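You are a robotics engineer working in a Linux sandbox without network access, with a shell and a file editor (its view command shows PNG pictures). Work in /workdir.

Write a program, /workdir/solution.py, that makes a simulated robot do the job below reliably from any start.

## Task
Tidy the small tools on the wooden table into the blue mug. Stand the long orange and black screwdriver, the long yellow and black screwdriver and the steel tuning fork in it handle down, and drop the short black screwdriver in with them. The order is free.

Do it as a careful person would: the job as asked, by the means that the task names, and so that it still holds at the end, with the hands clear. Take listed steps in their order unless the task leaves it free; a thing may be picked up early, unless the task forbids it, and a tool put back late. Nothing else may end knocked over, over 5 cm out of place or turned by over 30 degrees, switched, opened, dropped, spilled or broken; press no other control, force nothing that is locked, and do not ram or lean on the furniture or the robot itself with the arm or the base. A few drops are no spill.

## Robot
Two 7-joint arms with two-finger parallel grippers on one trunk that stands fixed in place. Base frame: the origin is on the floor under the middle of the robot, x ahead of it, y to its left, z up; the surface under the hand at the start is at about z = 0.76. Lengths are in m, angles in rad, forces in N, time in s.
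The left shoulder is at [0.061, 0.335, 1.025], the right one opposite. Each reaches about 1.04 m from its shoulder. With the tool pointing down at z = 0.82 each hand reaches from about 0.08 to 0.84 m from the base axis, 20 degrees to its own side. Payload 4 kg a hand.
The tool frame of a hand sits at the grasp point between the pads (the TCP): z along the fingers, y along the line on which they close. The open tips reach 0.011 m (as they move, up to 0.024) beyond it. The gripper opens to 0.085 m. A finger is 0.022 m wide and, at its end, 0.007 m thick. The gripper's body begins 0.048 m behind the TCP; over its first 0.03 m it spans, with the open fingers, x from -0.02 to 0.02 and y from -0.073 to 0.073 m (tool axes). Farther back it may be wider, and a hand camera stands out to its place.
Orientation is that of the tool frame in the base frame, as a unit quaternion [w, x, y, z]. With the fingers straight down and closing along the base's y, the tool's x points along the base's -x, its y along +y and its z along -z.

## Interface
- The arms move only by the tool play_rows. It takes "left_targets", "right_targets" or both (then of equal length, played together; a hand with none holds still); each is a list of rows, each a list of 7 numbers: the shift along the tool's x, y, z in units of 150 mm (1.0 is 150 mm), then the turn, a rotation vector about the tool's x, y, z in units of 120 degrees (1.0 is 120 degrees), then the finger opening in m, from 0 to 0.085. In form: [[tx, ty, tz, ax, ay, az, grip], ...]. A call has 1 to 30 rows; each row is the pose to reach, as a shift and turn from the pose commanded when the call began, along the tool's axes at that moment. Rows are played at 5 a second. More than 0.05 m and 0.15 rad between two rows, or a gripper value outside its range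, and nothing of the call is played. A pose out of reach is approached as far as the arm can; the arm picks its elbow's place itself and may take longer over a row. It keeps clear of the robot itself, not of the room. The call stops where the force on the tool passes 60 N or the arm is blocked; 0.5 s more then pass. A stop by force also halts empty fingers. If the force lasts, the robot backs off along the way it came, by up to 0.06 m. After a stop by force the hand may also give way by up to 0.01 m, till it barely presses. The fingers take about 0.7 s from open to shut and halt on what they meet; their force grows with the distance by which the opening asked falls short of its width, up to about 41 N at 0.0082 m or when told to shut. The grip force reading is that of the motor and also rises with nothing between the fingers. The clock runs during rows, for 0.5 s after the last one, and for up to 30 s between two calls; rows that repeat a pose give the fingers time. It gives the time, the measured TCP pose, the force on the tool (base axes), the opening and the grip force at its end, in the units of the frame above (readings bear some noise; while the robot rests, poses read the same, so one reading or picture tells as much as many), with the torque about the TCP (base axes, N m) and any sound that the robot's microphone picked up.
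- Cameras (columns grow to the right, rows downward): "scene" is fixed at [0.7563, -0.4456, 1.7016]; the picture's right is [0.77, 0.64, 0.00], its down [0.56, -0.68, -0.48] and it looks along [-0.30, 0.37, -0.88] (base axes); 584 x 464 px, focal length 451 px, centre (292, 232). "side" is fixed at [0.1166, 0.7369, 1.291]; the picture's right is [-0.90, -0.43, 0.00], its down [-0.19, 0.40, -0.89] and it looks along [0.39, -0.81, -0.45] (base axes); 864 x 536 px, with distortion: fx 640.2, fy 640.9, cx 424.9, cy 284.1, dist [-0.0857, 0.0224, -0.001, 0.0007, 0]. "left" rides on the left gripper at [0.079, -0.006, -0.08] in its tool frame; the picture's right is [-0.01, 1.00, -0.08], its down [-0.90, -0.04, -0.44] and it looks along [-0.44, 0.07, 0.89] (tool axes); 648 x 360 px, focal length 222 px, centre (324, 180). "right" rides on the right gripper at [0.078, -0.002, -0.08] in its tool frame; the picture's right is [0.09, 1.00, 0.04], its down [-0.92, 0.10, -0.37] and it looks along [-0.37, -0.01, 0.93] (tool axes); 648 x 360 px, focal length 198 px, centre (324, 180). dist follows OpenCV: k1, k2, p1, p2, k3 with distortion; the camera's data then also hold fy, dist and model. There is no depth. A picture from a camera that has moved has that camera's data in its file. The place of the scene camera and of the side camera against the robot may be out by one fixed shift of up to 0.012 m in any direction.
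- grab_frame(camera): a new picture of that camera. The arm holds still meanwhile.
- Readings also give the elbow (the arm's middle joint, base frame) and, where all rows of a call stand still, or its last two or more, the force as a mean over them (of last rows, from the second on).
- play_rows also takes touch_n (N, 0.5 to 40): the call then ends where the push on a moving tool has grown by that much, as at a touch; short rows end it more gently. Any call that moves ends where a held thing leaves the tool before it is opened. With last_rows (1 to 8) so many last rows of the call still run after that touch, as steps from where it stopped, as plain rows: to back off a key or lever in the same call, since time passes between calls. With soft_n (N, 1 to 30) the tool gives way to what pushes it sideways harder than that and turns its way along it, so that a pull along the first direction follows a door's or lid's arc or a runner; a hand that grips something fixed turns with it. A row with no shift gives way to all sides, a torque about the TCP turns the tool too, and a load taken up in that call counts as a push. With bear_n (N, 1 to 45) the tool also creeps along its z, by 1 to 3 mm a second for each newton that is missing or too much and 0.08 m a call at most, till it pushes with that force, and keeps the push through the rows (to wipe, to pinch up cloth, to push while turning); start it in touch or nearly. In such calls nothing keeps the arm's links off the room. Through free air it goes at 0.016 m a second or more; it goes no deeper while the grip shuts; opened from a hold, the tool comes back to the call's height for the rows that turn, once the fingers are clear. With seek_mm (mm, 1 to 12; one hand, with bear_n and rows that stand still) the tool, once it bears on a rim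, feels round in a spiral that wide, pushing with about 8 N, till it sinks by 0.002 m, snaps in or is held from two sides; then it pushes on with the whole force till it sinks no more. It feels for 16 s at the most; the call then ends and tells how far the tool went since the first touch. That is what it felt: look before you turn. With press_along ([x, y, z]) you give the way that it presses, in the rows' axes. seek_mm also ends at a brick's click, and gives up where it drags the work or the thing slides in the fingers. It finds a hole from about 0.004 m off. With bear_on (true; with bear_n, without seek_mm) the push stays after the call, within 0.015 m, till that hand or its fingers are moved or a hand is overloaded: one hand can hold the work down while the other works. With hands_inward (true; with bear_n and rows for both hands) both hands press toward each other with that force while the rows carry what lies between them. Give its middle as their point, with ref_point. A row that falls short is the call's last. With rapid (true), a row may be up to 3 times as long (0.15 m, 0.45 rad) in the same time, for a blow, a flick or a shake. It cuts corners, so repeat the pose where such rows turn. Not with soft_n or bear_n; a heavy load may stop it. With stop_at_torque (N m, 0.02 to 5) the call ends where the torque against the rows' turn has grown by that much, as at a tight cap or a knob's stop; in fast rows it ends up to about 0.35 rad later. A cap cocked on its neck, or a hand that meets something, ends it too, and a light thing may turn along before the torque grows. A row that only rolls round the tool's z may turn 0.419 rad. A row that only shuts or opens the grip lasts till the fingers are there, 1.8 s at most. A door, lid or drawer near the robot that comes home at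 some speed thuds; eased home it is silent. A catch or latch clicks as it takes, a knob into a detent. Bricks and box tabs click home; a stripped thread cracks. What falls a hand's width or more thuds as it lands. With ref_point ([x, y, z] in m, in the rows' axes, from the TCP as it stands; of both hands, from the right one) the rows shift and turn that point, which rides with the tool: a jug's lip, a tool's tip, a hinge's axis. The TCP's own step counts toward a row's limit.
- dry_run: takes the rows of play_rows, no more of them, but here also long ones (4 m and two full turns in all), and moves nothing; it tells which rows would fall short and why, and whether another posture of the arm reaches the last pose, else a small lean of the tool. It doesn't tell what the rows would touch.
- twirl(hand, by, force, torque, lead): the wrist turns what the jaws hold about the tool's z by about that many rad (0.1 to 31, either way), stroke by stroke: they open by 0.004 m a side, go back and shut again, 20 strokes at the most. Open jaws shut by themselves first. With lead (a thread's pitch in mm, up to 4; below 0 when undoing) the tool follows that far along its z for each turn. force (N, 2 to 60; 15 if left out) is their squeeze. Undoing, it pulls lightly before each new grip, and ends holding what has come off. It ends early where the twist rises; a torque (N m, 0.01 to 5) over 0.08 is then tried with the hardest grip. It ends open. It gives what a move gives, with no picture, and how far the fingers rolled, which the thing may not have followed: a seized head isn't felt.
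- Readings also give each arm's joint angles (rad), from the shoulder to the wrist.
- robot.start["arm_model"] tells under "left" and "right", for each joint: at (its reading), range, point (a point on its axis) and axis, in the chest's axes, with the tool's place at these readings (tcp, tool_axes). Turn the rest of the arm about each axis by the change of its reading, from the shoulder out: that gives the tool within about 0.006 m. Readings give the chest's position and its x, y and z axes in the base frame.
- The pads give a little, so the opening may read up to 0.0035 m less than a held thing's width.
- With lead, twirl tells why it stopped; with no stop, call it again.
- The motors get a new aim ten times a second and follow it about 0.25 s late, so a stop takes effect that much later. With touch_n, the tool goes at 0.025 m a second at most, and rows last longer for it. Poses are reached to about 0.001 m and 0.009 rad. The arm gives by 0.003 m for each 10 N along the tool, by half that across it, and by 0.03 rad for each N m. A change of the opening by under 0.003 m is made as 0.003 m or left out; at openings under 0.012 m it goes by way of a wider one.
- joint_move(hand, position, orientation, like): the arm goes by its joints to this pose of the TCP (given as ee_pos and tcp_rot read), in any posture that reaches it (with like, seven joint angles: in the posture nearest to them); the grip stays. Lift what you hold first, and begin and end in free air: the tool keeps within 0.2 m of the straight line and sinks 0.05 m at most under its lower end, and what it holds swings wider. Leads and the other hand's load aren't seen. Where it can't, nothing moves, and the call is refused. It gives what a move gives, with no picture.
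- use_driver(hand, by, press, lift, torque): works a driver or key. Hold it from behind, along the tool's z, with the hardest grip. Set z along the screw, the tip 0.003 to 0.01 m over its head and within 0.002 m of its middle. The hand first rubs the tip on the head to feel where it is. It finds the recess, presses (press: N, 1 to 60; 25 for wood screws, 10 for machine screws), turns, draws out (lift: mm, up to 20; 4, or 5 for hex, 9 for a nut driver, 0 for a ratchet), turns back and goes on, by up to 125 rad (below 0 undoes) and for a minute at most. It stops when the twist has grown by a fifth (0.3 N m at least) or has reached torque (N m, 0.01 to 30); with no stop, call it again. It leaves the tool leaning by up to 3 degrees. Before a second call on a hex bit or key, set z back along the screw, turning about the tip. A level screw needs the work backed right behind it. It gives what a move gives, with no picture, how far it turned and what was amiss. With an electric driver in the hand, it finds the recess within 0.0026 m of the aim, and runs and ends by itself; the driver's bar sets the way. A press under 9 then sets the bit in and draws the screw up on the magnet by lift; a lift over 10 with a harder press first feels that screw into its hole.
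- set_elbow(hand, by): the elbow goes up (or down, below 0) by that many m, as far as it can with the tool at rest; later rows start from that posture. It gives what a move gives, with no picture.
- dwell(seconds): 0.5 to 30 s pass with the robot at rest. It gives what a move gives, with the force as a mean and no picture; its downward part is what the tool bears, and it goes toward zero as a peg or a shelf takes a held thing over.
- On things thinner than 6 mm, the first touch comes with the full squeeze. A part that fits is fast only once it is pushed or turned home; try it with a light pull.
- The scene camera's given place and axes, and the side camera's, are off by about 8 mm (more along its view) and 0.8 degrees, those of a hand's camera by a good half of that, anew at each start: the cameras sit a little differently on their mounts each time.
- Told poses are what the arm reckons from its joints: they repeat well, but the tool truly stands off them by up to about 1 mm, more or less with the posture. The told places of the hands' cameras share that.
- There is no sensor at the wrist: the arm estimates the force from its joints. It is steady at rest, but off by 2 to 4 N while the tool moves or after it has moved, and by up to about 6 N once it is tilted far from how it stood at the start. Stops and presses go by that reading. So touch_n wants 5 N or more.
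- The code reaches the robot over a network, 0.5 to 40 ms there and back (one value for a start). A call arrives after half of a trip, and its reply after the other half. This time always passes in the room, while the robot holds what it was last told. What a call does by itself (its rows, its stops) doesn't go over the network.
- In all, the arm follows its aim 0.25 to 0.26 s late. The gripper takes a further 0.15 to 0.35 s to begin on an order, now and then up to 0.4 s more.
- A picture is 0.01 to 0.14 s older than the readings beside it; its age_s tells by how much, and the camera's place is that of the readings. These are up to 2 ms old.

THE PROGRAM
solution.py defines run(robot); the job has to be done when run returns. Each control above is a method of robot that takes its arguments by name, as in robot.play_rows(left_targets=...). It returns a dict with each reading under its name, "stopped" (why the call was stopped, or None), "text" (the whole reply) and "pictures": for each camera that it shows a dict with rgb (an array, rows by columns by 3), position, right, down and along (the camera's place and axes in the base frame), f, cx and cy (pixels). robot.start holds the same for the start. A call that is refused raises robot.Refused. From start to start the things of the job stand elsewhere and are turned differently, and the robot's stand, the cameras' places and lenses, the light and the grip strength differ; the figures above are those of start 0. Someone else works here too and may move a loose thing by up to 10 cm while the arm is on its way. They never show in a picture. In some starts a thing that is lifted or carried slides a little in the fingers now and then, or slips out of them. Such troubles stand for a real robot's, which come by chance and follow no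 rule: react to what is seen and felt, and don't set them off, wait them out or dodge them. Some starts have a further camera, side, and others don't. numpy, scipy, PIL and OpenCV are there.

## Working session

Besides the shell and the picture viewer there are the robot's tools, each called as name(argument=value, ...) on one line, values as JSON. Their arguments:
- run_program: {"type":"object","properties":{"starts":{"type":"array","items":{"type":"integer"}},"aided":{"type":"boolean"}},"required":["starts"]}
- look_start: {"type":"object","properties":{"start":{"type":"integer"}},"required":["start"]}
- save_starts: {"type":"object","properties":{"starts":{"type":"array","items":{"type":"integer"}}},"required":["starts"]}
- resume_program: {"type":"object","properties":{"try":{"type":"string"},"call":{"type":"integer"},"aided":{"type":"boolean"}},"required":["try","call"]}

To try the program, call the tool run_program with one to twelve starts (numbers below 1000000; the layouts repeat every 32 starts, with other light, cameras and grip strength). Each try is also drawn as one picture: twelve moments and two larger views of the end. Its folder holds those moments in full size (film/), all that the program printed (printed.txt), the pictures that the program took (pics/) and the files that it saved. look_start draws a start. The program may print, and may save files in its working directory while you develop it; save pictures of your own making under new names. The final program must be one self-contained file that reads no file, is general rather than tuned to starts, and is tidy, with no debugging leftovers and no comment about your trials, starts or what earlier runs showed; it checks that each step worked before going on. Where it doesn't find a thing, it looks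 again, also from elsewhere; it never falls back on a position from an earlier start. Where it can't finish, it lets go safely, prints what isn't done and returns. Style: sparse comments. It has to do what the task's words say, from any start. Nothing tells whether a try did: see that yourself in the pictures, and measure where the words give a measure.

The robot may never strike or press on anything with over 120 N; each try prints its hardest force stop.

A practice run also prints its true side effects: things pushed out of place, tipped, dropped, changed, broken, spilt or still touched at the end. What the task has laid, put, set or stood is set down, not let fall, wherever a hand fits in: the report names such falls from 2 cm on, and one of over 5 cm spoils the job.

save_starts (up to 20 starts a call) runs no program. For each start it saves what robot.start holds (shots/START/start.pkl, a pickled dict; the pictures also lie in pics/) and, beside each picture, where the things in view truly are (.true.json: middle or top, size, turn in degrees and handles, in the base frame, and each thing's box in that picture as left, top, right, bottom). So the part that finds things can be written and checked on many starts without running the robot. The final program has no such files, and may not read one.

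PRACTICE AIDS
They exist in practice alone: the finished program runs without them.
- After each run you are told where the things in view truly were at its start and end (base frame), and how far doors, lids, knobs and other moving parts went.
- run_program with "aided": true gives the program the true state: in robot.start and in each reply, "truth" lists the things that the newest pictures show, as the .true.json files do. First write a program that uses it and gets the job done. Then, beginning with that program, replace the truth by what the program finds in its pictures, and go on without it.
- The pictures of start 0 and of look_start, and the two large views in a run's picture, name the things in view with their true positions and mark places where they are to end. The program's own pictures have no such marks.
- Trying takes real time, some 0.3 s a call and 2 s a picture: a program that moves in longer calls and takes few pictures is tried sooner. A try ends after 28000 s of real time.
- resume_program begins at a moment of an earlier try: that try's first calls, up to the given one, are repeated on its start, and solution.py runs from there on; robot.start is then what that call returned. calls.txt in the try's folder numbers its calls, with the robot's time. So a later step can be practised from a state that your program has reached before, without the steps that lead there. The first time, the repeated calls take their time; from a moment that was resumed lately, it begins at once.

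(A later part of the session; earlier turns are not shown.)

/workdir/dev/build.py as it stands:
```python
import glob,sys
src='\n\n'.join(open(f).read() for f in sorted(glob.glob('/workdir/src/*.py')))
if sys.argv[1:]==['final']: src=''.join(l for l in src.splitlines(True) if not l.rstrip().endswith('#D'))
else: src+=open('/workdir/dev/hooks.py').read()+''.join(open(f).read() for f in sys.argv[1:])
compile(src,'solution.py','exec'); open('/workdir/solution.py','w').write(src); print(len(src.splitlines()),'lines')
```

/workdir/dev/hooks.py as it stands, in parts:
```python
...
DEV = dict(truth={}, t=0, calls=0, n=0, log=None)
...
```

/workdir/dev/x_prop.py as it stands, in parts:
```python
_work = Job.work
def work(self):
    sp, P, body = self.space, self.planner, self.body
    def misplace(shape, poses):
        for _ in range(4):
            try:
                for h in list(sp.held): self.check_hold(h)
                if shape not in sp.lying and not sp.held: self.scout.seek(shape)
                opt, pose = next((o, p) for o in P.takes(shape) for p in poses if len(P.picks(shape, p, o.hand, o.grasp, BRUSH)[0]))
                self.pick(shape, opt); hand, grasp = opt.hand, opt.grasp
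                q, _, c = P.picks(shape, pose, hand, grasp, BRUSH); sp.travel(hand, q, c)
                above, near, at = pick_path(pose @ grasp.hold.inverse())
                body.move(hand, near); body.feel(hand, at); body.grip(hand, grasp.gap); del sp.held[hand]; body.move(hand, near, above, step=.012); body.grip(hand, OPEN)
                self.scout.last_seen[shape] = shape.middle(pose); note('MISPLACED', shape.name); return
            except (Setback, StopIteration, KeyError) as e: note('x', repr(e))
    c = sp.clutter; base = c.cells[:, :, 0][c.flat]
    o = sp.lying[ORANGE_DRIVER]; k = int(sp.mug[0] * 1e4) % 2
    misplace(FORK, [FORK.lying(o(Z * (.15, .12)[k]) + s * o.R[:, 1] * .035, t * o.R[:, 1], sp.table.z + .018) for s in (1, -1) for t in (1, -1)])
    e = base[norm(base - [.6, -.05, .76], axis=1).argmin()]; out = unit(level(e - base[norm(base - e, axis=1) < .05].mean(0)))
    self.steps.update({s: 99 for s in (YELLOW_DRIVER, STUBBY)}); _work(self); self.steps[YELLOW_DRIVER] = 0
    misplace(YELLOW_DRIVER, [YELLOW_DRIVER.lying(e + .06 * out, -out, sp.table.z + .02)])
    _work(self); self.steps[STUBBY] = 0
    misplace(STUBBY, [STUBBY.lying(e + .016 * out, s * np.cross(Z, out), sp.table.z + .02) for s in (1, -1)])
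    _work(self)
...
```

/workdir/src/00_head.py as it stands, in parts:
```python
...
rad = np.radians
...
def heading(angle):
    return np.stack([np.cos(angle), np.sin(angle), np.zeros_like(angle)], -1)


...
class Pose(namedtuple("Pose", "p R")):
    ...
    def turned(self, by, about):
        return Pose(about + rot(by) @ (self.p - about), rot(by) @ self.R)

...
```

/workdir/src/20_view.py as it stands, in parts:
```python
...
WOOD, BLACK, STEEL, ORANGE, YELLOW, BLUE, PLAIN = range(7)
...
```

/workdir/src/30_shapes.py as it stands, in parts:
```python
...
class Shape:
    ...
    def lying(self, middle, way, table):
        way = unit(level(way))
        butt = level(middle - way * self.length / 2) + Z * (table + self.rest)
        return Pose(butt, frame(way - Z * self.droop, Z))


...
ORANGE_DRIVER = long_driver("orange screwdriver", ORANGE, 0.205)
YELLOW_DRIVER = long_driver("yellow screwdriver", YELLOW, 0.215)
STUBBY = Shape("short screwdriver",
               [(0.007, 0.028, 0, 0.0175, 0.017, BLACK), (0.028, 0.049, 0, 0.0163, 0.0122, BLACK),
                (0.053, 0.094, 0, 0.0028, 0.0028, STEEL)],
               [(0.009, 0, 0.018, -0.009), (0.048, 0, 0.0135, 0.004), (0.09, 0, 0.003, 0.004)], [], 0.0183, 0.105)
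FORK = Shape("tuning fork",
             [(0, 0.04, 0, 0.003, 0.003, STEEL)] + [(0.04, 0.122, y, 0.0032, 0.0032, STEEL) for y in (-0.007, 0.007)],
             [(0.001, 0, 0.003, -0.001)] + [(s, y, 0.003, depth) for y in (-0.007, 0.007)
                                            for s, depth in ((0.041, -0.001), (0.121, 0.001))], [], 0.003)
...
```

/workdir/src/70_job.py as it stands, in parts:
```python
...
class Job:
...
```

```bash
cd /workdir && python3 - <<'E'
s=open('dev/x_prop.py').read()
s=s[:s.index("    o = sp.lying[ORANGE")]+'''    T = DEV['truth']['kitchen scale']; mid = np.array(T['centre']); a = heading(rad(T['yaw'])); out = a * np.sign(a[1]); along = np.cross(Z, out)
    e = mid + 0.085 * out; k = int(sp.mug[0] * 1e4) % 2
    def prop(shape, back, drop, s=1):
        poses = [shape.lying(e + d * along + (shape.length / 2 - back) * out, s * out, sp.table.z + .019) for d in (0, .05, -.05)]
        return [p.turned(np.cross(Z, out) * drop * f, e + .009 * Z) for f in (1, 0) for p in poses]
    self.steps.update({s: 99 for s in (ORANGE_DRIVER, YELLOW_DRIVER, STUBBY)})
    misplace(FORK, prop(FORK, .025, .15, (1, -1)[k])); _work(self); self.steps[ORANGE_DRIVER] = 0
    misplace(ORANGE_DRIVER, prop(ORANGE_DRIVER, .03, .08)); self.steps[YELLOW_DRIVER] = 0
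    _work(self); self.steps[STUBBY] = 0
    misplace(STUBBY, prop(STUBBY, .012, .2))
    _work(self)
Job.work = work
'''
open('dev/x_slab.py','w').write(s)
E
python3 dev/build.py dev/x_slab.py
```

```text
1976 lines
```

run_program(starts=[207,202,208], aided=true)

```text
start 207: the program ran to its end; ended at 615 s after 347 calls; force stops 0; side effects: none; picture: runs/041_start207/film.png
truly, at the start (base frame, m): cross screwdriver middle [0.59, 0.194, 0.773], turned 122.0 degrees; mug middle [0.702, -0.054, 0.805], turned -54.0 degrees; flat screwdriver middle [0.732, -0.219, 0.773], turned 178.0 degrees; tuning fork middle [0.4, 0.112, 0.76], turned 180.0 degrees; stubby screwdriver middle [0.462, -0.022, 0.774], turned -67.0 degrees; kitchen scale middle [0.489, -0.323, 0.766], turned -90.0 degrees; kitchen scale tare button middle [0.403, -0.378, 0.776], slid to -0.0 (shut 0.0, open 0.002); trumpet middle [0.399, 0.539, 0.815], turned -107.0 degrees
truly, at the end (base frame, m): cross screwdriver middle [0.696, -0.02, 0.866], turned 178.0 degrees; mug middle [0.702, -0.051, 0.805], turned -57.0 degrees; flat screwdriver middle [0.705, -0.053, 0.871], turned -4.0 degrees; tuning fork middle [0.719, -0.038, 0.825], turned -4.0 degrees; stubby screwdriver middle [0.668, -0.034, 0.813], turned -179.0 degrees; trumpet middle [0.399, 0.539, 0.815], turned -107.0 degrees; kitchen scale tare button middle [0.403, -0.378, 0.776], slid to -0.0 (shut 0.0, open 0.002); trumpet third valve middle [0.451, 0.519, 0.781], slid to -0.0 (shut 0.0, open 0.015); kitchen scale middle [0.489, -0.323, 0.766], turned -90.0 degrees; trumpet second valve middle [0.458, 0.542, 0.78], slid to -0.0 (shut 0.0, open 0.015)
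truly, parts that move: kitchen scale tare button slides from 0 (shut) to 2 (open) mm: -0 at the start, -0 to -0 on the way, -0 at the end; trumpet third valve slides from 0 (shut) to 15 (open) mm: -0 at the start, -0 to -0 on the way, -0 at the end; trumpet second valve slides from 0 (shut) to 15 (open) mm: -0 at the start, -0 to -0 on the way, -0 at the end; trumpet first valve slides from 0 (shut) to 15 (open) mm: -0 at the start, -0 to -0 on the way, -0 at the end; trumpet case lid turns from 0 (shut) to 92 (open) degrees: -0 at the start, -0 to -0 on the way, -0 at the end

start 202: the program did not end by itself; ended at 12783 s after 5159 calls; force stops 0; side effects: none; picture: runs/041_start202/film.png
truly, at the start (base frame, m): cross screwdriver middle [0.398, 0.163, 0.768], turned 7.0 degrees; mug middle [0.704, 0.05, 0.8], turned 56.0 degrees; flat screwdriver middle [0.806, -0.079, 0.768], turned 88.0 degrees; tuning fork middle [0.284, -0.078, 0.756], turned -37.0 degrees; stubby screwdriver middle [0.306, 0.023, 0.769], turned 159.0 degrees; kitchen scale middle [0.468, -0.257, 0.762], turned -94.0 degrees; kitchen scale tare button middle [0.379, -0.306, 0.772], slid to -0.0 (shut 0.0, open 0.002); trumpet middle [0.505, 0.589, 0.811], turned -89.0 degrees
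truly, at the end (base frame, m): cross screwdriver middle [0.478, -0.098, 0.776], turned 86.0 degrees; mug middle [0.704, 0.052, 0.8], turned 52.0 degrees; flat screwdriver middle [0.69, 0.054, 0.866], turned -179.0 degrees; tuning fork middle [0.719, 0.044, 0.82], turned 13.0 degrees; stubby screwdriver middle [0.478, -0.127, 0.807], turned 86.0 degrees; kitchen scale middle [0.468, -0.257, 0.762], turned -94.0 degrees; kitchen scale tare button middle [0.379, -0.306, 0.772], slid to -0.0 (shut 0.0, open 0.002); trumpet middle [0.505, 0.589, 0.811], turned -89.0 degrees
truly, parts that move: kitchen scale tare button slides from 0 (shut) to 2 (open) mm: -0 at the start, -0 to -0 on the way, -0 at the end; trumpet third valve slides from 0 (shut) to 15 (open) mm: -0 at the start, -0 to -0 on the way, -0 at the end; trumpet second valve slides from 0 (shut) to 15 (open) mm: -0 at the start, -0 to -0 on the way, -0 at the end; trumpet case lid turns from 0 (shut) to 92 (open) degrees: -0 at the start, -0 to -0 on the way, -0 at the end; trumpet first valve slides from 0 (shut) to 15 (open) mm: -0 at the start, -0 to -0 on the way, -0 at the end

start 208: the program ran to its end; ended at 861 s after 420 calls; force stops 0; side effects: none; picture: runs/041_start208/film.png
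truly, at the start (base frame, m): cross screwdriver middle [0.717, -0.263, 0.765], turned -12.0 degrees; mug middle [0.656, 0.075, 0.797], turned 66.0 degrees; flat screwdriver middle [0.484, 0.266, 0.765], turned 2.0 degrees; tuning fork middle [0.479, 0.084, 0.753], turned 56.0 degrees; stubby screwdriver middle [0.294, 0.064, 0.766], turned -78.0 degrees; kitchen scale tare button middle [0.367, -0.326, 0.769], slid to -0.0 (shut 0.0, open 0.002); kitchen scale middle [0.442, -0.256, 0.759], turned -80.0 degrees
truly, at the end (base frame, m): cross screwdriver middle [0.647, 0.079, 0.858], turned 177.0 degrees; mug middle [0.655, 0.078, 0.797], turned 64.0 degrees; flat screwdriver middle [0.665, 0.049, 0.864], turned 9.0 degrees; tuning fork middle [0.674, 0.068, 0.818], turned 12.0 degrees; stubby screwdriver middle [0.623, 0.06, 0.806], turned 149.0 degrees; trumpet middle [0.427, 0.582, 0.808], turned -123.0 degrees; kitchen scale tare button middle [0.367, -0.326, 0.769], slid to -0.0 (shut 0.0, open 0.002); kitchen scale middle [0.442, -0.256, 0.759], turned -80.0 degrees
truly, parts that move: kitchen scale tare button slides from 0 (shut) to 2 (open) mm: -0 at the start, -0 to -0 on the way, -0 at the end; trumpet third valve slides from 0 (shut) to 15 (open) mm: -0 at the start, -0 to -0 on the way, -0 at the end; trumpet second valve slides from 0 (shut) to 15 (open) mm: -0 at the start, -0 to -0 on the way, -0 at the end; trumpet first valve slides from 0 (shut) to 15 (open) mm: -0 at the start, -0 to -0 on the way, -0 at the end; trumpet case lid turns from 0 (shut) to 92 (open) degrees: -0 at the start, -0 to -0 on the way, -0 at the end
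```

```bash
cd /workdir; ls src dev runs | head -120; wc -l src/*.py; tail -40 runs/041_start202/log.txt
```

```text
dev:
am.py
ba_test.py
base.py
base2.py
base3.py
build.py
hooks.py
kin.py
lg.sh
lib.py
lint.py
load.py
mont.py
mugfilm.py
ortho.py
show.py
solution_026.py
solution_033.py
solution_039.py
sub.py
sum.py
survey.py
t_cal.py
t_cover.py
t_find.py
t_mem.py
t_plan.py
t_propped.py
t_reach.py
t_slump.py
t_slump2.py
t_stub.py
t_survey.py
x_bad.py
x_far.py
x_peek.py
x_prop.py
x_resume.py
x_slab.py
x_slump.py

runs:
002_start0
003_start0
004_start0
005_start0
006_start0
007_start0
008_start0
009_start0
010_start0
011_start0
012_start0
013_start0
014_start0
015_start0
016_start1
016_start12
016_start13
016_start14
016_start16
016_start19
016_start2
016_start3
016_start5
016_start6
016_start7
016_start9
018_start0
018_start1
018_start13
019_start0
019_start13
019_start2
020_start0
020_start13
020_start2
021_start1
021_start3
021_start4
021_start5
022_start6
022_start9
023_start10
023_start11
023_start12
023_start14
023_start15
023_start16
023_start17
023_start18
023_start19
023_start5
023_start7
023_start8
024_start10
024_start12
024_start17
024_start18
024_start32
024_start33
024_start34
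024_start35
024_start38
024_start41
024_start45
024_start8
025_start40
025_start49
025_start65
025_start77
026_start20
026_start21
026_start22
026_start23
026_start24
026_start25
026_start26
026_start27
   95 src/00_head.py
  122 src/10_arm.py
  181 src/20_view.py
  198 src/30_shapes.py
  183 src/40_room.py
  265 src/50_body.py
  249 src/60_plan.py
  231 src/65_scout.py
  332 src/70_job.py
 1856 total
[5058 12561s]   leeway short screwdriver [26, 0]
[5061 12561s]   candidates short screwdriver [(0.48, 0.4, 0.33, True, 0.01), (0.42, 0.6, 0.27, True, 0.0), (0.26, 0.4, 0.26, False, 0.02), (0.34, 0.6, 0.23, True, 0.0), (0.34, 0.3, 0.18, True, 0.0), (0.35, 0.3, 0.18, True, 0.0)]
[5061 12561s] #877 search short  q 0.48 seen 0.40 d [0 0 0] [0 0 0] H [116 208 661]
[5069 12578s]   candidates short screwdriver [(0.29, 0.5, 0.33, True, 0.0), (0.42, 0.6, 0.27, True, 0.0), (0.35, 0.6, 0.23, True, 0.0), (0.44, 1.0, 0.2, False, 0.0), (0.31, 1.2, 0.19, False, 0.01), (0.34, 0.3, 0.18, True, 0.0)]
[5069 12578s] #878 search short  q 0.42 seen 0.57 d [0 0 0] [0 0 0] H [ -18   30 -604]
[5074 12586s]   candidates short screwdriver [(0.29, 1.9, 0.21, False, 0.01), (0.39, 1.8, 0.2, False, 0.0), (0.36, 1.9, 0.16, False, 0.02), (0.47, 1.6, 0.15, False, 0.0), (0.38, 1.2, 0.13, False, 0.01), (0.53, 1.9, 0.12, False, 0.0)]
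[5079 12596s]   candidates short screwdriver [(0.31, 2.3, 0.21, False, 0.01), (0.37, 1.9, 0.21, False, 0.02), (0.44, 2.1, 0.18, True, 0.0), (0.22, 2.0, 0.14, True, 0.0), (0.47, 1.5, 0.14, False, 0.01), (0.51, 1.9, 0.12, False, 0.0)]
[5079 12596s] #879 search short  q 0.44 seen 2.14 d [0 0 0] [0 0 0] H [ 53  96 110]
[5083 12604s]   candidates short screwdriver [(0.32, 2.3, 0.26, False, 0.0), (0.37, 2.0, 0.21, False, 0.01), (0.47, 2.3, 0.19, False, 0.0), (0.41, 0.8, 0.18, True, 0.01), (0.32, 0.7, 0.16, True, 0.0), (0.4, 2.2, 0.15, True, -0.11)]
[5083 12604s] #880 search short  q 0.41 seen 0.83 d [0 0 0] [0 0 0] H [  35 -283   19]
[5088 12619s]   candidates short screwdriver [(0.34, 2.2, 0.27, False, 0.0), (0.45, 2.0, 0.21, False, 0.0), (0.38, 1.7, 0.19, False, 0.01), (0.3, 1.9, 0.15, True, 0.01), (0.5, 1.8, 0.13, False, 0.0), (0.24, 1.6, 0.12, False, 0.0)]
[5088 12619s] #881 search short  q 0.30 seen 1.87 d [0 0 0] [0 0 0] H [ 49 -22  47]
[5093 12630s]   candidates short screwdriver [(0.31, 1.6, 0.27, False, 0.01), (0.4, 1.4, 0.19, False, 0.0), (0.45, 0.5, 0.18, True, 0.0), (0.44, 1.6, 0.18, False, 0.0), (0.34, 0.6, 0.17, True, 0.0), (0.51, 1.5, 0.17, False, 0.0)]
[5093 12630s] #882 search short  q 0.45 seen 0.47 d [0 0 0] [0 0 0] H [  28  253 -176]
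[5101 12648s]   candidates short screwdriver [(0.37, 0.6, 0.32, True, 0.0), (0.46, 1.0, 0.27, False, 0.1), (0.4, 0.8, 0.25, False, 0.0), (0.44, 0.5, 0.21, True, 0.01), (0.38, 0.8, 0.17, False, 0.0), (0.41, 0.9, 0.16, False, 0.01)]
[5101 12648s] #883 search short  q 0.44 seen 0.51 d [0 0 0] [0 0 0] H [  21  235 -195]
[5108 12668s]   candidates short screwdriver [(0.47, 0.4, 0.35, True, 0.0), (0.48, 0.3, 0.32, True, 0.0), (0.52, 0.3, 0.31, True, 0.0), (0.48, 0.4, 0.3, True, 0.0), (0.54, 0.3, 0.29, True, -0.0), (0.39, 0.6, 0.25, False, 0.0)]
[5108 12668s] #884 search short  q 0.54 seen 0.34 d [0 0 0] [0 0 0] H [  32  199 -115]
[5114 12685s]   candidates short screwdriver [(0.43, 0.4, 0.39, True, 0.0), (0.41, 0.4, 0.37, True, -0.0), (0.46, 0.4, 0.35, True, 0.0), (0.48, 0.4, 0.33, True, 0.01), (0.39, 0.6, 0.25, False, 0.0), (0.41, 0.7, 0.25, True, 0.02)]
[5114 12685s] #885 search short  q 0.48 seen 0.39 d [0 0 0] [0 0 0] H [ 28 325 -64]
[5118 12693s]   candidates short screwdriver [(0.51, 0.4, 0.55, True, 0.0), (0.48, 0.5, 0.48, True, 0.0), (0.51, 0.4, 0.43, True, 0.0), (0.36, 0.5, 0.41, True, 0.01), (0.4, 0.5, 0.38, True, 0.0), (0.48, 0.5, 0.37, True, 0.0)]
[5118 12693s] #886 search short  q 0.51 seen 0.45 d [0 0 0] [0 0 0] H [ 28 315 -88]
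[5122 12701s]   candidates short screwdriver [(0.41, 0.6, 0.57, True, 0.0), (0.46, 0.6, 0.56, True, 0.0), (0.51, 0.5, 0.45, True, 0.01), (0.47, 0.6, 0.43, True, -0.0), (0.4, 0.6, 0.42, True, 0.0), (0.47, 0.6, 0.39, True, 0.0)]
[5122 12701s] #887 search short  q 0.51 seen 0.55 d [0 0 0] [0 0 0] H [ 27 323 -67]
[5122 12701s] SETBACK the short screwdriver was not found
[5122 12701s]   leeway short screwdriver [26, 0]
[5125 12701s]   candidates short screwdriver [(0.41, 0.4, 0.27, True, -0.02), (0.37, 0.4, 0.2, False, 0.01), (0.38, 0.4, 0.16, False, 0.02), (0.53, 0.4, 0.15, False, 0.0), (0.46, 0.4, 0.12, False, 0.02), (0.4, 0.3, 0.11, False, 0.01)]
[5125 12701s] #888 search short  q 0.41 seen 0.41 d [0 0 0] [0 0 0] H [ 41 100  78]
[5134 12719s]   candidates short screwdriver [(0.31, 1.2, 0.2, False, 0.0), (0.43, 1.1, 0.15, False, 0.0), (0.26, 0.8, 0.13, False, 0.0), (0.35, 1.1, 0.11, True, 0.01), (0.42, 1.0, 0.11, False, -0.0), (0.32, 1.1, 0.1, False, 0.0)]
[5134 12719s] #889 search short  q 0.35 seen 1.05 d [0 0 0] [0 0 0] H [ 49 -16  39]
[5139 12728s]   candidates short screwdriver [(0.29, 1.9, 0.22, False, 0.0), (0.4, 1.8, 0.2, False, 0.0), (0.45, 1.9, 0.15, False, 0.0), (0.48, 1.6, 0.15, False, 0.01), (0.38, 1.1, 0.13, False, 0.01), (0.3, 1.6, 0.11, True, 0.0)]
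[5139 12728s] #890 search short  q 0.30 seen 1.63 d [0 0 0] [0 0 0] H [ 48 -23  55]
[5144 12738s]   candidates short screwdriver [(0.31, 2.3, 0.22, False, 0.01), (0.43, 1.9, 0.22, True, 0.0), (0.45, 2.1, 0.16, True, 0.0), (0.45, 1.5, 0.14, False, 0.01), (0.3, 2.0, 0.13, True, 0.01), (0.37, 1.2, 0.12, False, 0.01)]
[5144 12738s] #891 search short  q 0.45 seen 2.14 d [0 0 0] [0 0 0] H [ 52  94 111]
[5148 12747s]   candidates short screwdriver [(0.32, 2.4, 0.25, False, 0.01), (0.37, 2.0, 0.22, False, 0.02), (0.41, 0.8, 0.19, True, 0.01), (0.48, 2.3, 0.17, False, 0.0), (0.4, 0.8, 0.16, True, 0.0), (0.3, 2.0, 0.15, True, 0.01)]
[5148 12747s] #892 search short  q 0.41 seen 0.83 d [0 0 0] [0 0 0] H [  34 -281    7]
[5153 12764s]   candidates short screwdriver [(0.32, 2.2, 0.25, False, 0.0), (0.36, 1.7, 0.2, False, 0.0), (0.45, 2.0, 0.18, False, 0.0), (0.3, 1.9, 0.15, True, 0.01), (0.49, 1.8, 0.13, False, 0.01), (0.31, 1.6, 0.12, False, 0.0)]
[5153 12764s] #893 search short  q 0.30 seen 1.88 d [0 0 0] [0 0 0] H [ 49 -23  46]
[5158 12776s]   candidates short screwdriver [(0.31, 1.6, 0.27, False, 0.02), (0.34, 0.6, 0.24, True, 0.0), (0.4, 1.4, 0.19, False, 0.03), (0.45, 1.6, 0.18, False, 0.0), (0.39, 0.6, 0.18, True, 0.01), (0.52, 1.5, 0.17, False, 0.0)]
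[5158 12776s] #894 search short  q 0.39 seen 0.57 d [0 0 0] [0 0 0] H [  64 -196  276]
```

```bash
cd /workdir; cat src/70_job.py
```

```text
# ---------------------------------------------------------------- the job

ORDER = (FORK, *LONG, STUBBY)
STEPS, JAMS = 40, 3


class Job:
    def __init__(self, body, troubles):
        self.body, self.troubles, self.scout = body, troubles, Scout(body)
        self.space, self.planner = self.scout.space, self.scout.planner
        self.way, self.grasps, self.reasons, self.stuck = self.planner.choose_way(), {}, {}, None
        self.steps, self.setbacks, self.jams, self.straightened = Counter(), Counter(), Counter(), Counter()
        dump('survey', self)  #D

    def holds(self, hand):
        return abs(self.body.width(hand) - self.grasps[hand].width) < 0.002 + 0.08 * self.grasps[hand].width

    def check_hold(self, hand):
        if not self.holds(hand):
            shape, hold = self.space.held.pop(hand)
            self.scout.last_seen[shape] = shape.middle(self.body.pose(hand) @ hold)
            raise Setback(f"the {shape.name} slipped out of the fingers")

    def pick(self, shape, option):
        body, space, scout, hand, grasp = self.body, self.space, self.scout, option.hand, option.grasp
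        note('PICK', shape.name, hand, round(option.cost, 2), grasp.hold.inverse().z)  #D
        scout.rest(OTHER[hand])
        space.travel(hand, option.postures, option.costs)
        body.grip(hand, OPEN)
        views = scout.look(hand, "scene")
        above, near, _ = pick_path(scout.read_lying(shape, views) @ grasp.hold.inverse())
        body.gap[hand], self.grasps[hand] = grasp.gap, grasp
        body.move(hand, above)
        if body.feel(hand, near, 12, 0.005):
            body.move(hand, above, step=0.012)
            raise Setback(f"something is in the way over the {shape.name}")
        try:
            pose = scout.read_lying(shape, scout.look(hand), views)
            above, near, at = pick_path(pose @ grasp.hold.inverse())
            body.move(hand, near)
            if body.feel(hand, at.shifted(-0.004 * Z * (shape is FORK))):
                note('touch', body.pose(hand).p - at.p, body.state[hand + '_contact_force'])  #D
                body.move(hand, body.pose(hand).shifted(Z * (0.001 + fingertip(grasp.width) - fingertip(grasp.gap))))
            scout.read_lying(shape, scout.look(hand), views)
            if norm(body.pose(hand).p - at.p) > 0.0065:
                raise Setback(f"the fingers did not get round the {shape.name}")
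            if grasp.pull:
                scout.last_seen[shape] = shape.middle(space.lying.pop(shape)) - grasp.pull * unit(level(at.z))
                body.feel(hand, body.pose(hand).shifted(-grasp.pull * unit(level(at.z))), 8)
                above, near, _ = pick_path(body.pose(hand))
            else:
                self.pinch(shape, hand)
        finally:
            body.move(hand, near, step=0.012)
            inward = space.table.inward(shape.middle(above @ grasp.hold), 0.17) * (hand in space.held)
            inside = [pose.shifted(inward) for pose in (near, above) if inward.any()]
            body.move(hand, *[pose for pose in inside if space.can_slide(hand, pose)] or [above], step=0.012)

    def pinch(self, shape, hand):
        body, pose = self.body, self.space.lying.pop(shape)
        self.scout.last_seen[shape] = shape.middle(pose)
        body.grip(hand, 0)
        note('width', body.width(hand))  #D
        if not self.holds(hand):
            body.grip(hand, max(self.grasps[hand].gap, body.width(hand) + 0.008))
            raise Setback(f"the fingers missed the {shape.name}")
        hold = body.pose(hand).inverse() @ pose
        self.space.held[hand] = shape, Pose(hold.p * [1, 0, 1], frame(hold.z * [1, 0, 1], -Z))

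    def lay_down(self, hand):
        body, space = self.body, self.space
        shape, hold = space.held[hand]
        seat = self.planner.seat(shape, self.way)
        self.scout.rest(OTHER[hand])
        for hold in hold, self.grasps[hand].hold:
            grasp = self.grasps[hand]._replace(hold=squared(hold))
            for place, postures, costs in self.planner.landings(shape, hand, grasp, seat)[:1]:
                note('LAY', shape.name, shape.middle(place))  #D
                space.travel(hand, postures, costs)
                self.check_hold(hand)
                above, near, at = pick_path(place @ grasp.hold.inverse())
                body.move(hand, near)
                body.feel(hand, at, 8)
                body.grip(hand, grasp.gap)
                del space.held[hand]
                space.lying[shape] = place
                body.move(hand, near, above, step=0.012)
                return
        raise Setback(f"there is no room to lay the {shape.name} down")

    def mug_path(self, hand):
        shape, hold = self.space.held[hand]
        return self.planner.mug_path(shape, hold, self.planner.seat(shape, self.way))

    def watch_mug(self, worker, path):
        at = self.body.pose(worker)
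        load = [np.c_[at(part[:, :3]), part[:, 3]] for part in self.space.load(worker)]
        balls = np.vstack([self.body.balls(worker)[:-4], *load])
        self.scout.watch(OTHER[worker], self.space.mug + 0.14 * Z - 0.035 * self.way,
                         lambda way, rise, distance: 3 * (way @ self.way) ** 2 + 3 * (rise - 0.6) ** 2 + 8 * distance,
                         np.vstack([self.body.balls(worker)] + [balls + [*(pose.p - at.p), 0] for pose in path]))

    def measure(self, hand, contents):
        """Looks at the held tool and the mug; gives the hand's poses over the rim and at the seat."""
        self.check_hold(hand)
        views = self.scout.look()
        self.scout.read_hold(hand, views)
        self.scout.read_mug(views)
        if contents:
            self.scout.read_contents(views)
        _, over, at = self.mug_path(hand)
        if norm(rotvec(self.body.pose(hand).R.T @ over.R)) > rad(12):
            raise Setback("the tool has turned in the fingers")
        return over, at

    def lower(self, hand, at):
        """Feels the held tool down to its seat, stepping aside where it catches; gives how far short it stays."""
        body, across = self.body, np.cross(Z, self.way)
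        enough = 0.008 if self.space.standing else 0.02
        # Each step aside may drag the mug a little, so they are given up after two jams.
        asides = [-self.way, self.way, across, -across, -2 * self.way] * (sum(self.jams.values()) < 2)
        for count, aside in enumerate([0 * Z, 0 * Z, *asides]):
            goal = at.shifted(0.002 * aside)
            if aside.any():
                body.move(hand, goal.shifted(Z * (body.pose(hand).p[2] - at.p[2] + 0.005)))
            body.feel(hand, goal.shifted(-0.002 * Z), 8 if count else 5)
            note('down', body.pose(hand).p - at.p, body.state[hand + '_contact_force'], body.width(hand))  #D
            self.check_hold(hand)
            short = body.pose(hand).p[2] - at.p[2]
            if short < (enough if count else 0.005):
                break
        return short

    def put(self, hand, postures, costs):
        body, space = self.body, self.space
        shape = space.held[hand][0]
        note('PUT', shape.name); dump('put', self)  #D
        self.scout.rest(OTHER[hand])
        space.travel(hand, postures, costs)
        self.watch_mug(hand, self.mug_path(hand))
        for contents in True, False:
            over, at = self.measure(hand, contents)
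            if self.in_the_way(shape) or not space.can_slide(hand, over):
                raise Setback(f"there is no room for the {shape.name}")
            body.move(hand, over)
        if self.lower(hand, at) > (0.016 if shape is STUBBY else 0.035):
            self.jams[shape] += 1
            self.stuck = shape
            body.move(hand, over, step=0.008)
            raise Setback(f"the {shape.name} does not go into the mug")
        if shape in LONG and STUBBY not in space.standing:
            self.ease(hand, self.planner.settled(shape, body.pose(hand) @ space.held[hand][1], self.way))
        released = body.pose(hand) @ space.held[hand][1]
        self.let_go(hand)
        if shape is STUBBY and self.raised(shape, space.standing[shape]) > 0.008:
            self.nudge(hand, released)

    def nudge(self, hand, released):
        """Presses the short screwdriver lightly down with the shut fingers, and feels how deep it sits."""
        body, space, home = self.body, self.space, self.body.pose(hand)
        at = home.shifted(released(0.016 * Z) + 0.016 * Z - home(np.array([-0.011, 0, fingertip(0) - 0.001])))
        above, down = at.shifted(0.005 * Z), at.shifted(Z * (0.002 - self.raised(STUBBY, released)))
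        note('NUDGE', self.raised(STUBBY, space.standing[STUBBY]), space.hand_room([down], hand_balls(0) - BRUSH, STUBBY))  #D
        if not all(space.can_slide(hand, pose, 0, STUBBY) for pose in (above, down.shifted(0.003 * Z))):
            return
        body.grip(hand, 0)
        try:
            body.move(hand, above, step=0.008)
            body.feel(hand, down, 9, 0.0015)
            note('pressed', body.pose(hand).p - down.p, body.state[hand + '_contact_force'])  #D
            space.standing[STUBBY] = felt = released.shifted(Z * (body.pose(hand).p - at.p))
        finally:
            body.move(hand, above, home, step=0.008)
        self.inspect()
        space.standing[STUBBY] = felt

    def ease(self, hand, pose):
        """Takes the held tool to another pose on the mug's floor."""
        self.body.feel(hand, (pose @ self.space.held[hand][1].inverse()).shifted(0.001 * Z), 8)

    def let_go(self, hand):
        """Leaves the held tool in the mug, and looks at how it stands."""
        body, space = self.body, self.space
        report(self)  #D
        for more in 0.006, 0.012:
            body.grip(hand, self.grasps[hand].width + more)
        shape, hold = space.held.pop(hand)
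        self.scout.confirmed.discard(shape)
        space.standing[shape] = (body.pose(hand) @ hold).shifted(-0.036 * Z * (shape is STUBBY))
        back = body.pose(hand).shifted(-0.08 * body.pose(hand).z)
        body.move(hand, back, step=0.008)
        body.gap[hand] = OPEN
        body.move(hand, back.shifted(0.03 * Z), step=0.008)
        self.inspect()

    def inspect(self):
        views = self.scout.look()
        report(self)  #D
        self.scout.read_mug(views)
        self.scout.read_contents(views)

    def goal(self, shape):
        """Where a tool that is in the mug ought to be brought."""
        if self.space.slumped():
            return self.space.standing[shape].shifted(0.11 * Z)
        paired = shape in LONG and all(tool in self.space.standing for tool in LONG)
        pose = self.space.standing[shape] if paired else self.planner.seat(shape, self.way)
        return self.planner.settled(shape, pose, self.way)

    def in_the_way(self, shape):
        """The tool in the mug, if any, that has to be straightened for this one to go down."""
        planner, standing = self.planner, self.space.standing
        if shape in standing:
            tight = [tool for tool in LONG if tool in standing and tool is not shape]
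        else:
            seat = planner.seat(shape, self.way)
            room = planner.leeway(shape, seat)
            tight = [tool for tool in room if room[tool] < (-0.008 if shape is STUBBY else -0.006)]
            if room and not tight and (self.space.slumped() or planner.put_cost(shape, seat) >= NO_WAY):
                tight = list(room)
            if not tight and shape is self.stuck:
                tight = [tool for tool in room if tool in LONG]
            if room: note('  leeway', shape.name, [round(1000 * r) for r in room.values()])  #D
        return min((tool for tool in tight if tool is not STUBBY and self.straightened[tool] < 2), default=None,
                   key=lambda tool: self.straightened[tool] - apart(tool, standing[tool], self.goal(tool)))

    def straighten(self, shape):
        """Stands a tool in the mug better, or takes it out again if it has slumped."""
        body, space, scout, planner = self.body, self.space, self.scout, self.planner
        self.straightened[shape] += 1
        self.stuck = None
        note('STRAIGHTEN', shape.name); dump('straighten', self)  #D
        _, hand, grasp, postures, costs = self.choose(shape, planner.regrips(shape, self.goal(shape), self.way))
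        scout.rest(OTHER[hand])
        space.travel(hand, postures, costs)
        back = body.pose(hand)
        self.watch_mug(hand, [back.shifted(0.08 * back.z)])
        views = scout.look()
        scout.read_mug(views)
        scout.read_contents(views)
        pose = Pose(space.standing[shape].p, frame(space.standing[shape].z, -back.z))
        at = pose @ grasp.hold.inverse()
        body.gap[hand], self.grasps[hand] = grasp.gap, grasp
        body.move(hand, at.shifted(-0.05 * at.z), step=0.005)
        if not body.feel(hand, at):
            body.grip(hand, 0)
        note('width', body.width(hand), body.pose(hand).p - at.p)  #D
        goal = self.goal(shape)
        space.held[hand] = shape, body.pose(hand).inverse() @ pose
        if self.holds(hand):
            self.ease(hand, goal if shape is FORK else Pose(goal.p, frame(goal.z, -back.z)))
        if self.holds(hand) and space.slumped():
            del space.standing[shape]
        else:
            self.let_go(hand)

    def choose(self, shape, options):
        """The best option, or after several setbacks another one."""
        if not options:
            raise Setback(f"no hand can get at the {shape.name}")
        return options[max(0, self.setbacks[shape] - 2) % len(options)]

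    def advance(self, shape):
        """Takes the next step toward having the tool in the mug."""
        space, planner = self.space, self.planner
        seat, blocker = planner.seat(shape, self.way), self.in_the_way(shape)
        if space.held:
            (hand, (_, hold)), = space.held.items()
            self.check_hold(hand)
            postures, _, costs = planner.puts(shape, seat, hand, self.grasps[hand]._replace(hold=hold), BRUSH)
            if len(postures) and not blocker and self.steps[shape] % 8 and self.jams[shape] < JAMS:
                self.put(hand, postures, costs)
            else:
                self.lay_down(hand)
                raise Setback(f"the {shape.name} had to be laid down again")
        elif blocker:
            self.straighten(blocker)
        elif shape in space.lying:
            options = planner.options(shape, space.lying[shape], [seat])[0]
            self.pick(shape, self.choose(shape, options or planner.takes(shape) or planner.takes(shape, 2 * BRUSH)))
        elif shape not in space.standing:
            self.scout.seek(shape)

    def raised(self, shape, pose):
        """How far a tool at the pose is off the mug's floor."""
        foot = pose(0.016 * Z)[2] + 0.016 - shape.length if shape is STUBBY else pose.p[2]
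        return foot - self.space.mug[2] - MUG_FLOOR

    def done(self, shape):
        pose = self.space.standing.get(shape)
        return pose is not None and self.raised(shape, pose) < (0.021 if shape is STUBBY else 0.039)

    def work(self):
        while True:
            held = [shape for shape, _ in self.space.held.values()]
            left = [shape for shape in ORDER if not self.done(shape) and self.jams[shape] < JAMS]
            todo = [shape for shape in held or left if self.steps[shape] < STEPS]
            if not todo:
                return
            self.steps[todo[0]] += 1
            try:
                self.advance(todo[0])
            except self.troubles as why:
                note('SETBACK', why); dump('setback', self)  #D
                self.setbacks[todo[0]] += 1
                self.reasons[todo[0]] = why

    def withdraw(self):
        """Sets down what is still held, and takes the hands away."""
        body, space = self.body, self.space
        for hand in list(space.held):
            with suppress(*self.troubles):
                body.feel(hand, body.pose(hand).shifted(Z * (space.table.z - body.pose(hand).p[2])))
                body.grip(hand, self.grasps[hand].gap)
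                del space.held[hand]
                body.move(hand, pick_path(body.pose(hand))[0], step=0.008)
        for hand in HANDS * 2:
            with suppress(*self.troubles):
                self.scout.rest(hand)


def run(robot):
    troubles = Setback, robot.Refused
    try:
        job = Job(Body(robot), troubles)
    except troubles as why:
        print(f"Not done: no tool is in the mug ({why}).")
        return
    job.work()
    job.withdraw()
    for shape in itertools.filterfalse(job.done, ORDER):
        print(f"Not done: the {shape.name} is not down in the mug ({job.reasons.get(shape, 'it sits too high')}).")
```

```bash
cd /workdir; cat src/65_scout.py
```

```text
# ---------------------------------------------------------------- looking

SURVEY = [((0.33, 0.22, 1.08), (0.37, 0.16), 25), ((0.42, 0.19, 1.11), (0.48, 0.32), 95),
          ((0.61, 0.2, 1.08), (0.63, 0.17), 170), ((0.53, 0.38, 1.06), (0.5, 0.08), 245),
          ((0.56, 0.2, 1.17), (0.4, 0.15), 185)]
SECOND_SURVEY = [((0.68, 0.3, 1.12), (0.7, 0.25), 170), ((0.5, 0.22, 1.12), (0.62, 0.1), 90),
                 ((0.4, 0.25, 1.14), (0.65, 0.1), 10)]
CAMERAS = (*HANDS, "scene")
SURE, LIKELY = 0.6, 0.45


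def misfit(shape, space, views):
    """A penalty for poses in which a tool hovers in the mug, or goes through it or through another handle."""
    mug, others, hidden = space.mug, space.things(shape), space.screen(shape)
    handles = others[others[:, 3] > 0.012]
    cap = np.vstack([0.011 * heading(rad(np.arange(0, 360, 45))) + 0.004 * Z, 0.002 * Z])

    def penalty(p, R):
        centres = p[:, None] + shape.balls[:, :3] @ R.transpose(0, 2, 1) - mug
        through = (norm(centres[..., :2], axis=2) + shape.balls[:, 3] - MUG_BORE) * (centres[..., 2] < MUG_HEIGHT)
        foot = np.minimum(p[:, 2], p[:, 2] + shape.length * R[:, 2, 2]) - mug[2] - MUG_FLOOR
        total = 20 * np.maximum(0, np.maximum(through.max(1), -foot) - 0.001)
        total += 0.5 * ramp(ball_gaps(mug + centres[:, 4], handles) - shape.balls[4, 3], -0.01, -0.02)
        if shape is not STUBBY:
            return total + 4 * abs(foot)
        # Little but the short one's butt shows, so that has to be black in every picture.
        spots = (p[:, None] + cap @ R.transpose(0, 2, 1)).reshape(-1, 3)
        bright = [(v.at(v.clear, spots) - v.at(v.kinds, spots)[:, BLACK]) * ~hidden(v.pose.p, spots) for v in views]
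        return total + 0.5 * np.max(bright, 0).reshape(len(p), -1).mean(1) ** 2
    return penalty


def apart(shape, a, b):
    return norm(shape.placed(a) - shape.placed(b), axis=1).max()


def slump(pose, mug):
    """The fork's pose once its foot has slid right across the mug's floor."""
    out = unit(level(pose(0.11 * Z) - mug))
    return Pose(mug + 0.009 * Z - 0.03 * out, frame(Z + 0.69 * out, -out))


class Scout:
    """Finds the things, and keeps the space up to date."""

    def __init__(self, body):
        self.body, self.last_seen, self.confirmed = body, {}, set()
        views = [body.view(camera, body.state["pictures"][camera]) for camera in CAMERAS]
        self.mounts = {hand: body.pose(hand).inverse() @ view.told for hand, view in zip(HANDS, views)}
        for stations in SURVEY, SECOND_SURVEY:
            views += self.survey(stations)
            body.tune_cameras(views)
            table = Table(views)
            mug = find_mug(views, table)
            if mug and mug.quality > SURE:
                break
        else:
            raise Setback("the mug was not found")
        place = level(mug.pose.p) + Z * table.z
        space = self.space = Space(body, table, place, find_handle(views, place))
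        for shape in TOOLS:
            found = self.find_lying(shape, views)
            if found and found.quality > SURE:
                space.lying[shape] = found.pose
        space.clutter = Clutter(views, table, place, space.things())
        self.planner = Planner(space)

    def survey(self, stations):
        body, views = self.body, []
        for eye, target, yaw in stations:
            paths = {}
            for hand, side in SIDE.items():
                pose = aim_camera(self.mounts[hand], np.multiply(eye, [1, side, 1]),
                                  np.array([target[0], side * target[1], 0.76]), heading(rad(90 + side * yaw)))
                paths[hand] = body.pose(hand).steps_to(pose, 0.04, 0.13)
            rows = max(map(len, paths.values()))
            if body.play({hand: (path + path[-1:] * rows)[:rows + 1] for hand, path in paths.items()}):
                break
            views += self.look(*(HANDS if views else CAMERAS))
        return views

    def look(self, *cameras):
        return [self.body.view(camera) for camera in cameras or CAMERAS]

    def rest(self, hand):
        body, postures = self.body, self.planner.rest[hand]
        if effort(body.joints(hand), postures).min() > 0.1:
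            self.space.travel(hand, postures, body.arms[hand].strain(postures))
        if body.width(hand) < 0.07 and hand not in self.space.held:
            body.grip(hand, OPEN)

    def watch(self, hand, target, cost_of, others=None):
        """Brings a free hand's camera to bear on the target; tells whether it could."""
        if hand in self.space.held:
            return False
        others = self.body.balls(OTHER[hand]) if others is None else others
        try:
            self.space.travel(hand, *self.planner.lookouts(hand, self.mounts[hand], target, others, cost_of))
        except Setback:
            note('NO LOOKOUT', hand, target); dump('lookout', self)  #D
            return False
        if self.body.width(hand) < 0.07:
            self.body.grip(hand, OPEN)
        return True

    def search(self, shape, near, find):
        """Looks from where the hands are, then round the place near, then all over the table."""
        table = self.space.table
        spots = plane((0.45, 0.8), (-0.36, 0.4), table.z, 0.24).reshape(-1, 3)
        targets = [level(near) + Z * table.z] * 3 + sorted(spots, key=lambda spot: norm(spot - near))
        views = self.look()
        for turn in range(len(targets) + 3):
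            found = find(views[-6:])
            likely = found is not None and found.quality > SURE - 0.03
            if found: check('search', self, shape, found, views[-6:], found.pose)  #D
            if likely and found.seen > 0.5:
                return found.pose, views[-6:]
            if not targets:
                break
            target = shape.middle(found.pose) if likely else targets.pop(0)
            for hand in HANDS[::1 if target[1] > 0 else -1]:
                if OTHER[hand] not in self.space.held:
                    self.rest(OTHER[hand])
                if self.watch(hand, target, lambda way, rise, distance:
                              20 * abs(distance - 0.3) - 3 * rise - 0.7 * way @ heading(np.pi + 2.2 * turn)):
                    views += self.look(hand, "scene")
                    break
        raise Setback(f"the {shape.name} was not found")

    def find_lying(self, shape, views, hint=None):
        space = self.space
        slab = space.clutter.slab if space.clutter else np.empty((0, 4))
        return find_tool(shape, views, space.table, space.mug, space.things(shape), slab, hint)

    def fit_standing(self, shape, views, guess, width):
        lengthwise = 0.006 if shape is STUBBY else 0.002
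        spread = width * np.array([0.002, 0.002, lengthwise, 0.03, 0.03, 0.15 * (shape is FORK)])
        return fit(shape, views, guess, spread, 0.02 if shape is STUBBY else 0.1, self.space.screen(shape),
                   misfit(shape, self.space, views), 250)

    def find_standing(self, shape, views):
        middle, sign = self.space.mug + Z * MUG_HEIGHT / 2, -1 if shape is STUBBY else 1
        guesses = [Pose(middle + Z * 0.01 * (shape is STUBBY) - 0.045 * axis, frame(axis, way))
                   for way in heading(rad(np.arange(0, 360, 45))) for axis in [sign * unit(Z + 0.35 * way)]]
        return best_of(self.fit_standing(shape, views, guess, 3.5) for guess in guesses)

    def seek(self, shape):
        """Finds a tool again, on the table or in the mug."""
        space = self.space
        near = self.last_seen.get(shape, space.mug - 0.15 * X)

        def find(views):
            inside = self.find_standing(shape, views) if norm(level(near - space.mug)) < 0.12 else None
            return best_of([self.find_lying(shape, views, near), inside])

        pose, views = self.search(shape, near, find)
        (space.standing if abs(pose.z[2]) > 0.5 else space.lying)[shape] = pose
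        self.confirmed.add(shape)
        space.clutter.carve(views, space.things())

    def read_lying(self, shape, views, earlier=()):
        """Checks that the tool still lies where it did, and gives its pose."""
        space, guess = self.space, self.space.lying[shape]
        found = fit_lying(shape, views, guess, space.screen(shape))
        check('lying', self, shape, found, views, guess)  #D
        if found.seen < 0.1:
            return guess
        least, most = (0.38, 0.014) if earlier else (0.5, 0.02)
        if found.quality < least or apart(shape, found.pose, guess) > most:
            self.last_seen[shape] = shape.middle(space.lying.pop(shape))
            raise Setback(f"the {shape.name} is not where it was")
        if earlier:
            found = fit_lying(shape, [*earlier, *views], guess, space.screen(shape))
        space.lying[shape] = found.pose
        return found.pose

    def read_hold(self, hand, views):
        """Measures how the tool sits in the fingers."""
        (shape, hold), at = self.space.held[hand], self.body.pose(hand)
        pinch = at(0.017 * Z)

        def fitted(guess, width):
            spread = width * np.array([0.002, 0.0005, 0.005, 0.005, 0.07, 0])
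            return fit(shape, views, guess, spread, guess.inverse()(pinch)[2], self.space.screen(shape), None, 250)

        found = fitted(at @ hold, 1)
        if found.quality < SURE:
            swings = np.outer(rad(range(-45, 46, 15)), at.R[:, 1])
            swung = best_of(fitted((at @ hold).turned(swing, pinch), 2) for swing in swings)
            found = swung if evidence(swung) > max(evidence(found), 0.1) + 0.1 else found
        check('held', self, shape, found, views, at @ hold)  #D
        if found.quality > LIKELY:
            self.space.held[hand] = shape, at.inverse() @ found.pose

    def read_mug(self, views):
        """Checks that the mug still stands where it did."""
        space = self.space
        found = fit_mug(views, space.mug, space.screen(MUG))
        check('mug', self, MUG, found, views, STILL.shifted(space.mug))  #D
        if found.seen > 0.1 and (found.quality < LIKELY or norm(found.pose.p - space.mug) > 0.008):
            pose, views = self.search(MUG, space.mug, lambda views: find_mug(views, space.table))
            shift = level(pose.p - space.mug)
            space.mug = space.mug + shift
            space.standing = {shape: pose.shifted(shift) for shape, pose in space.standing.items()}
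            if norm(shift) > 0.008:
                space.handle = find_handle(views, space.mug)
            self.read_contents(views)
            raise Setback("the mug is not where it was")
        space.mug = space.mug + level(found.pose.p - space.mug) * ramp(found.seen, 0.1, 0.8)

    def read_contents(self, views):
        """Measures how each tool stands in the mug; one that is missing there has to be sought."""
        space = self.space
        for shape, pose in reversed(list(space.standing.items())):
            found = self.fit_standing(shape, views, pose, 1)
            if found.quality < SURE:
                wider = self.fit_standing(shape, views, pose, 3.5)
                if wider.quality < 0.5:
                    wider = best_of([wider, self.find_standing(shape, views)])
                found = wider if evidence(wider) > max(evidence(found), 0.07) + 0.08 else found
            if list(space.standing) == [FORK]:
                across = self.fit_standing(shape, views, slump(found.pose, space.mug), 2)
                if evidence(across) > max(evidence(found), 0.07) + 0.08 or found.pose.z[2] < SLUMP:
                    found = across._replace(pose=slump(across.pose, space.mug))
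            check('standing', self, shape, found, views, pose)  #D
            if evidence(found) > 0.08:
                space.standing[shape] = found.pose
                self.confirmed.add(shape)
            elif shape not in {STUBBY, *self.confirmed} or evidence(found) < -0.05:
                self.last_seen[shape] = space.standing.pop(shape).p
                raise Setback(f"the {shape.name} is not where it was put")
```

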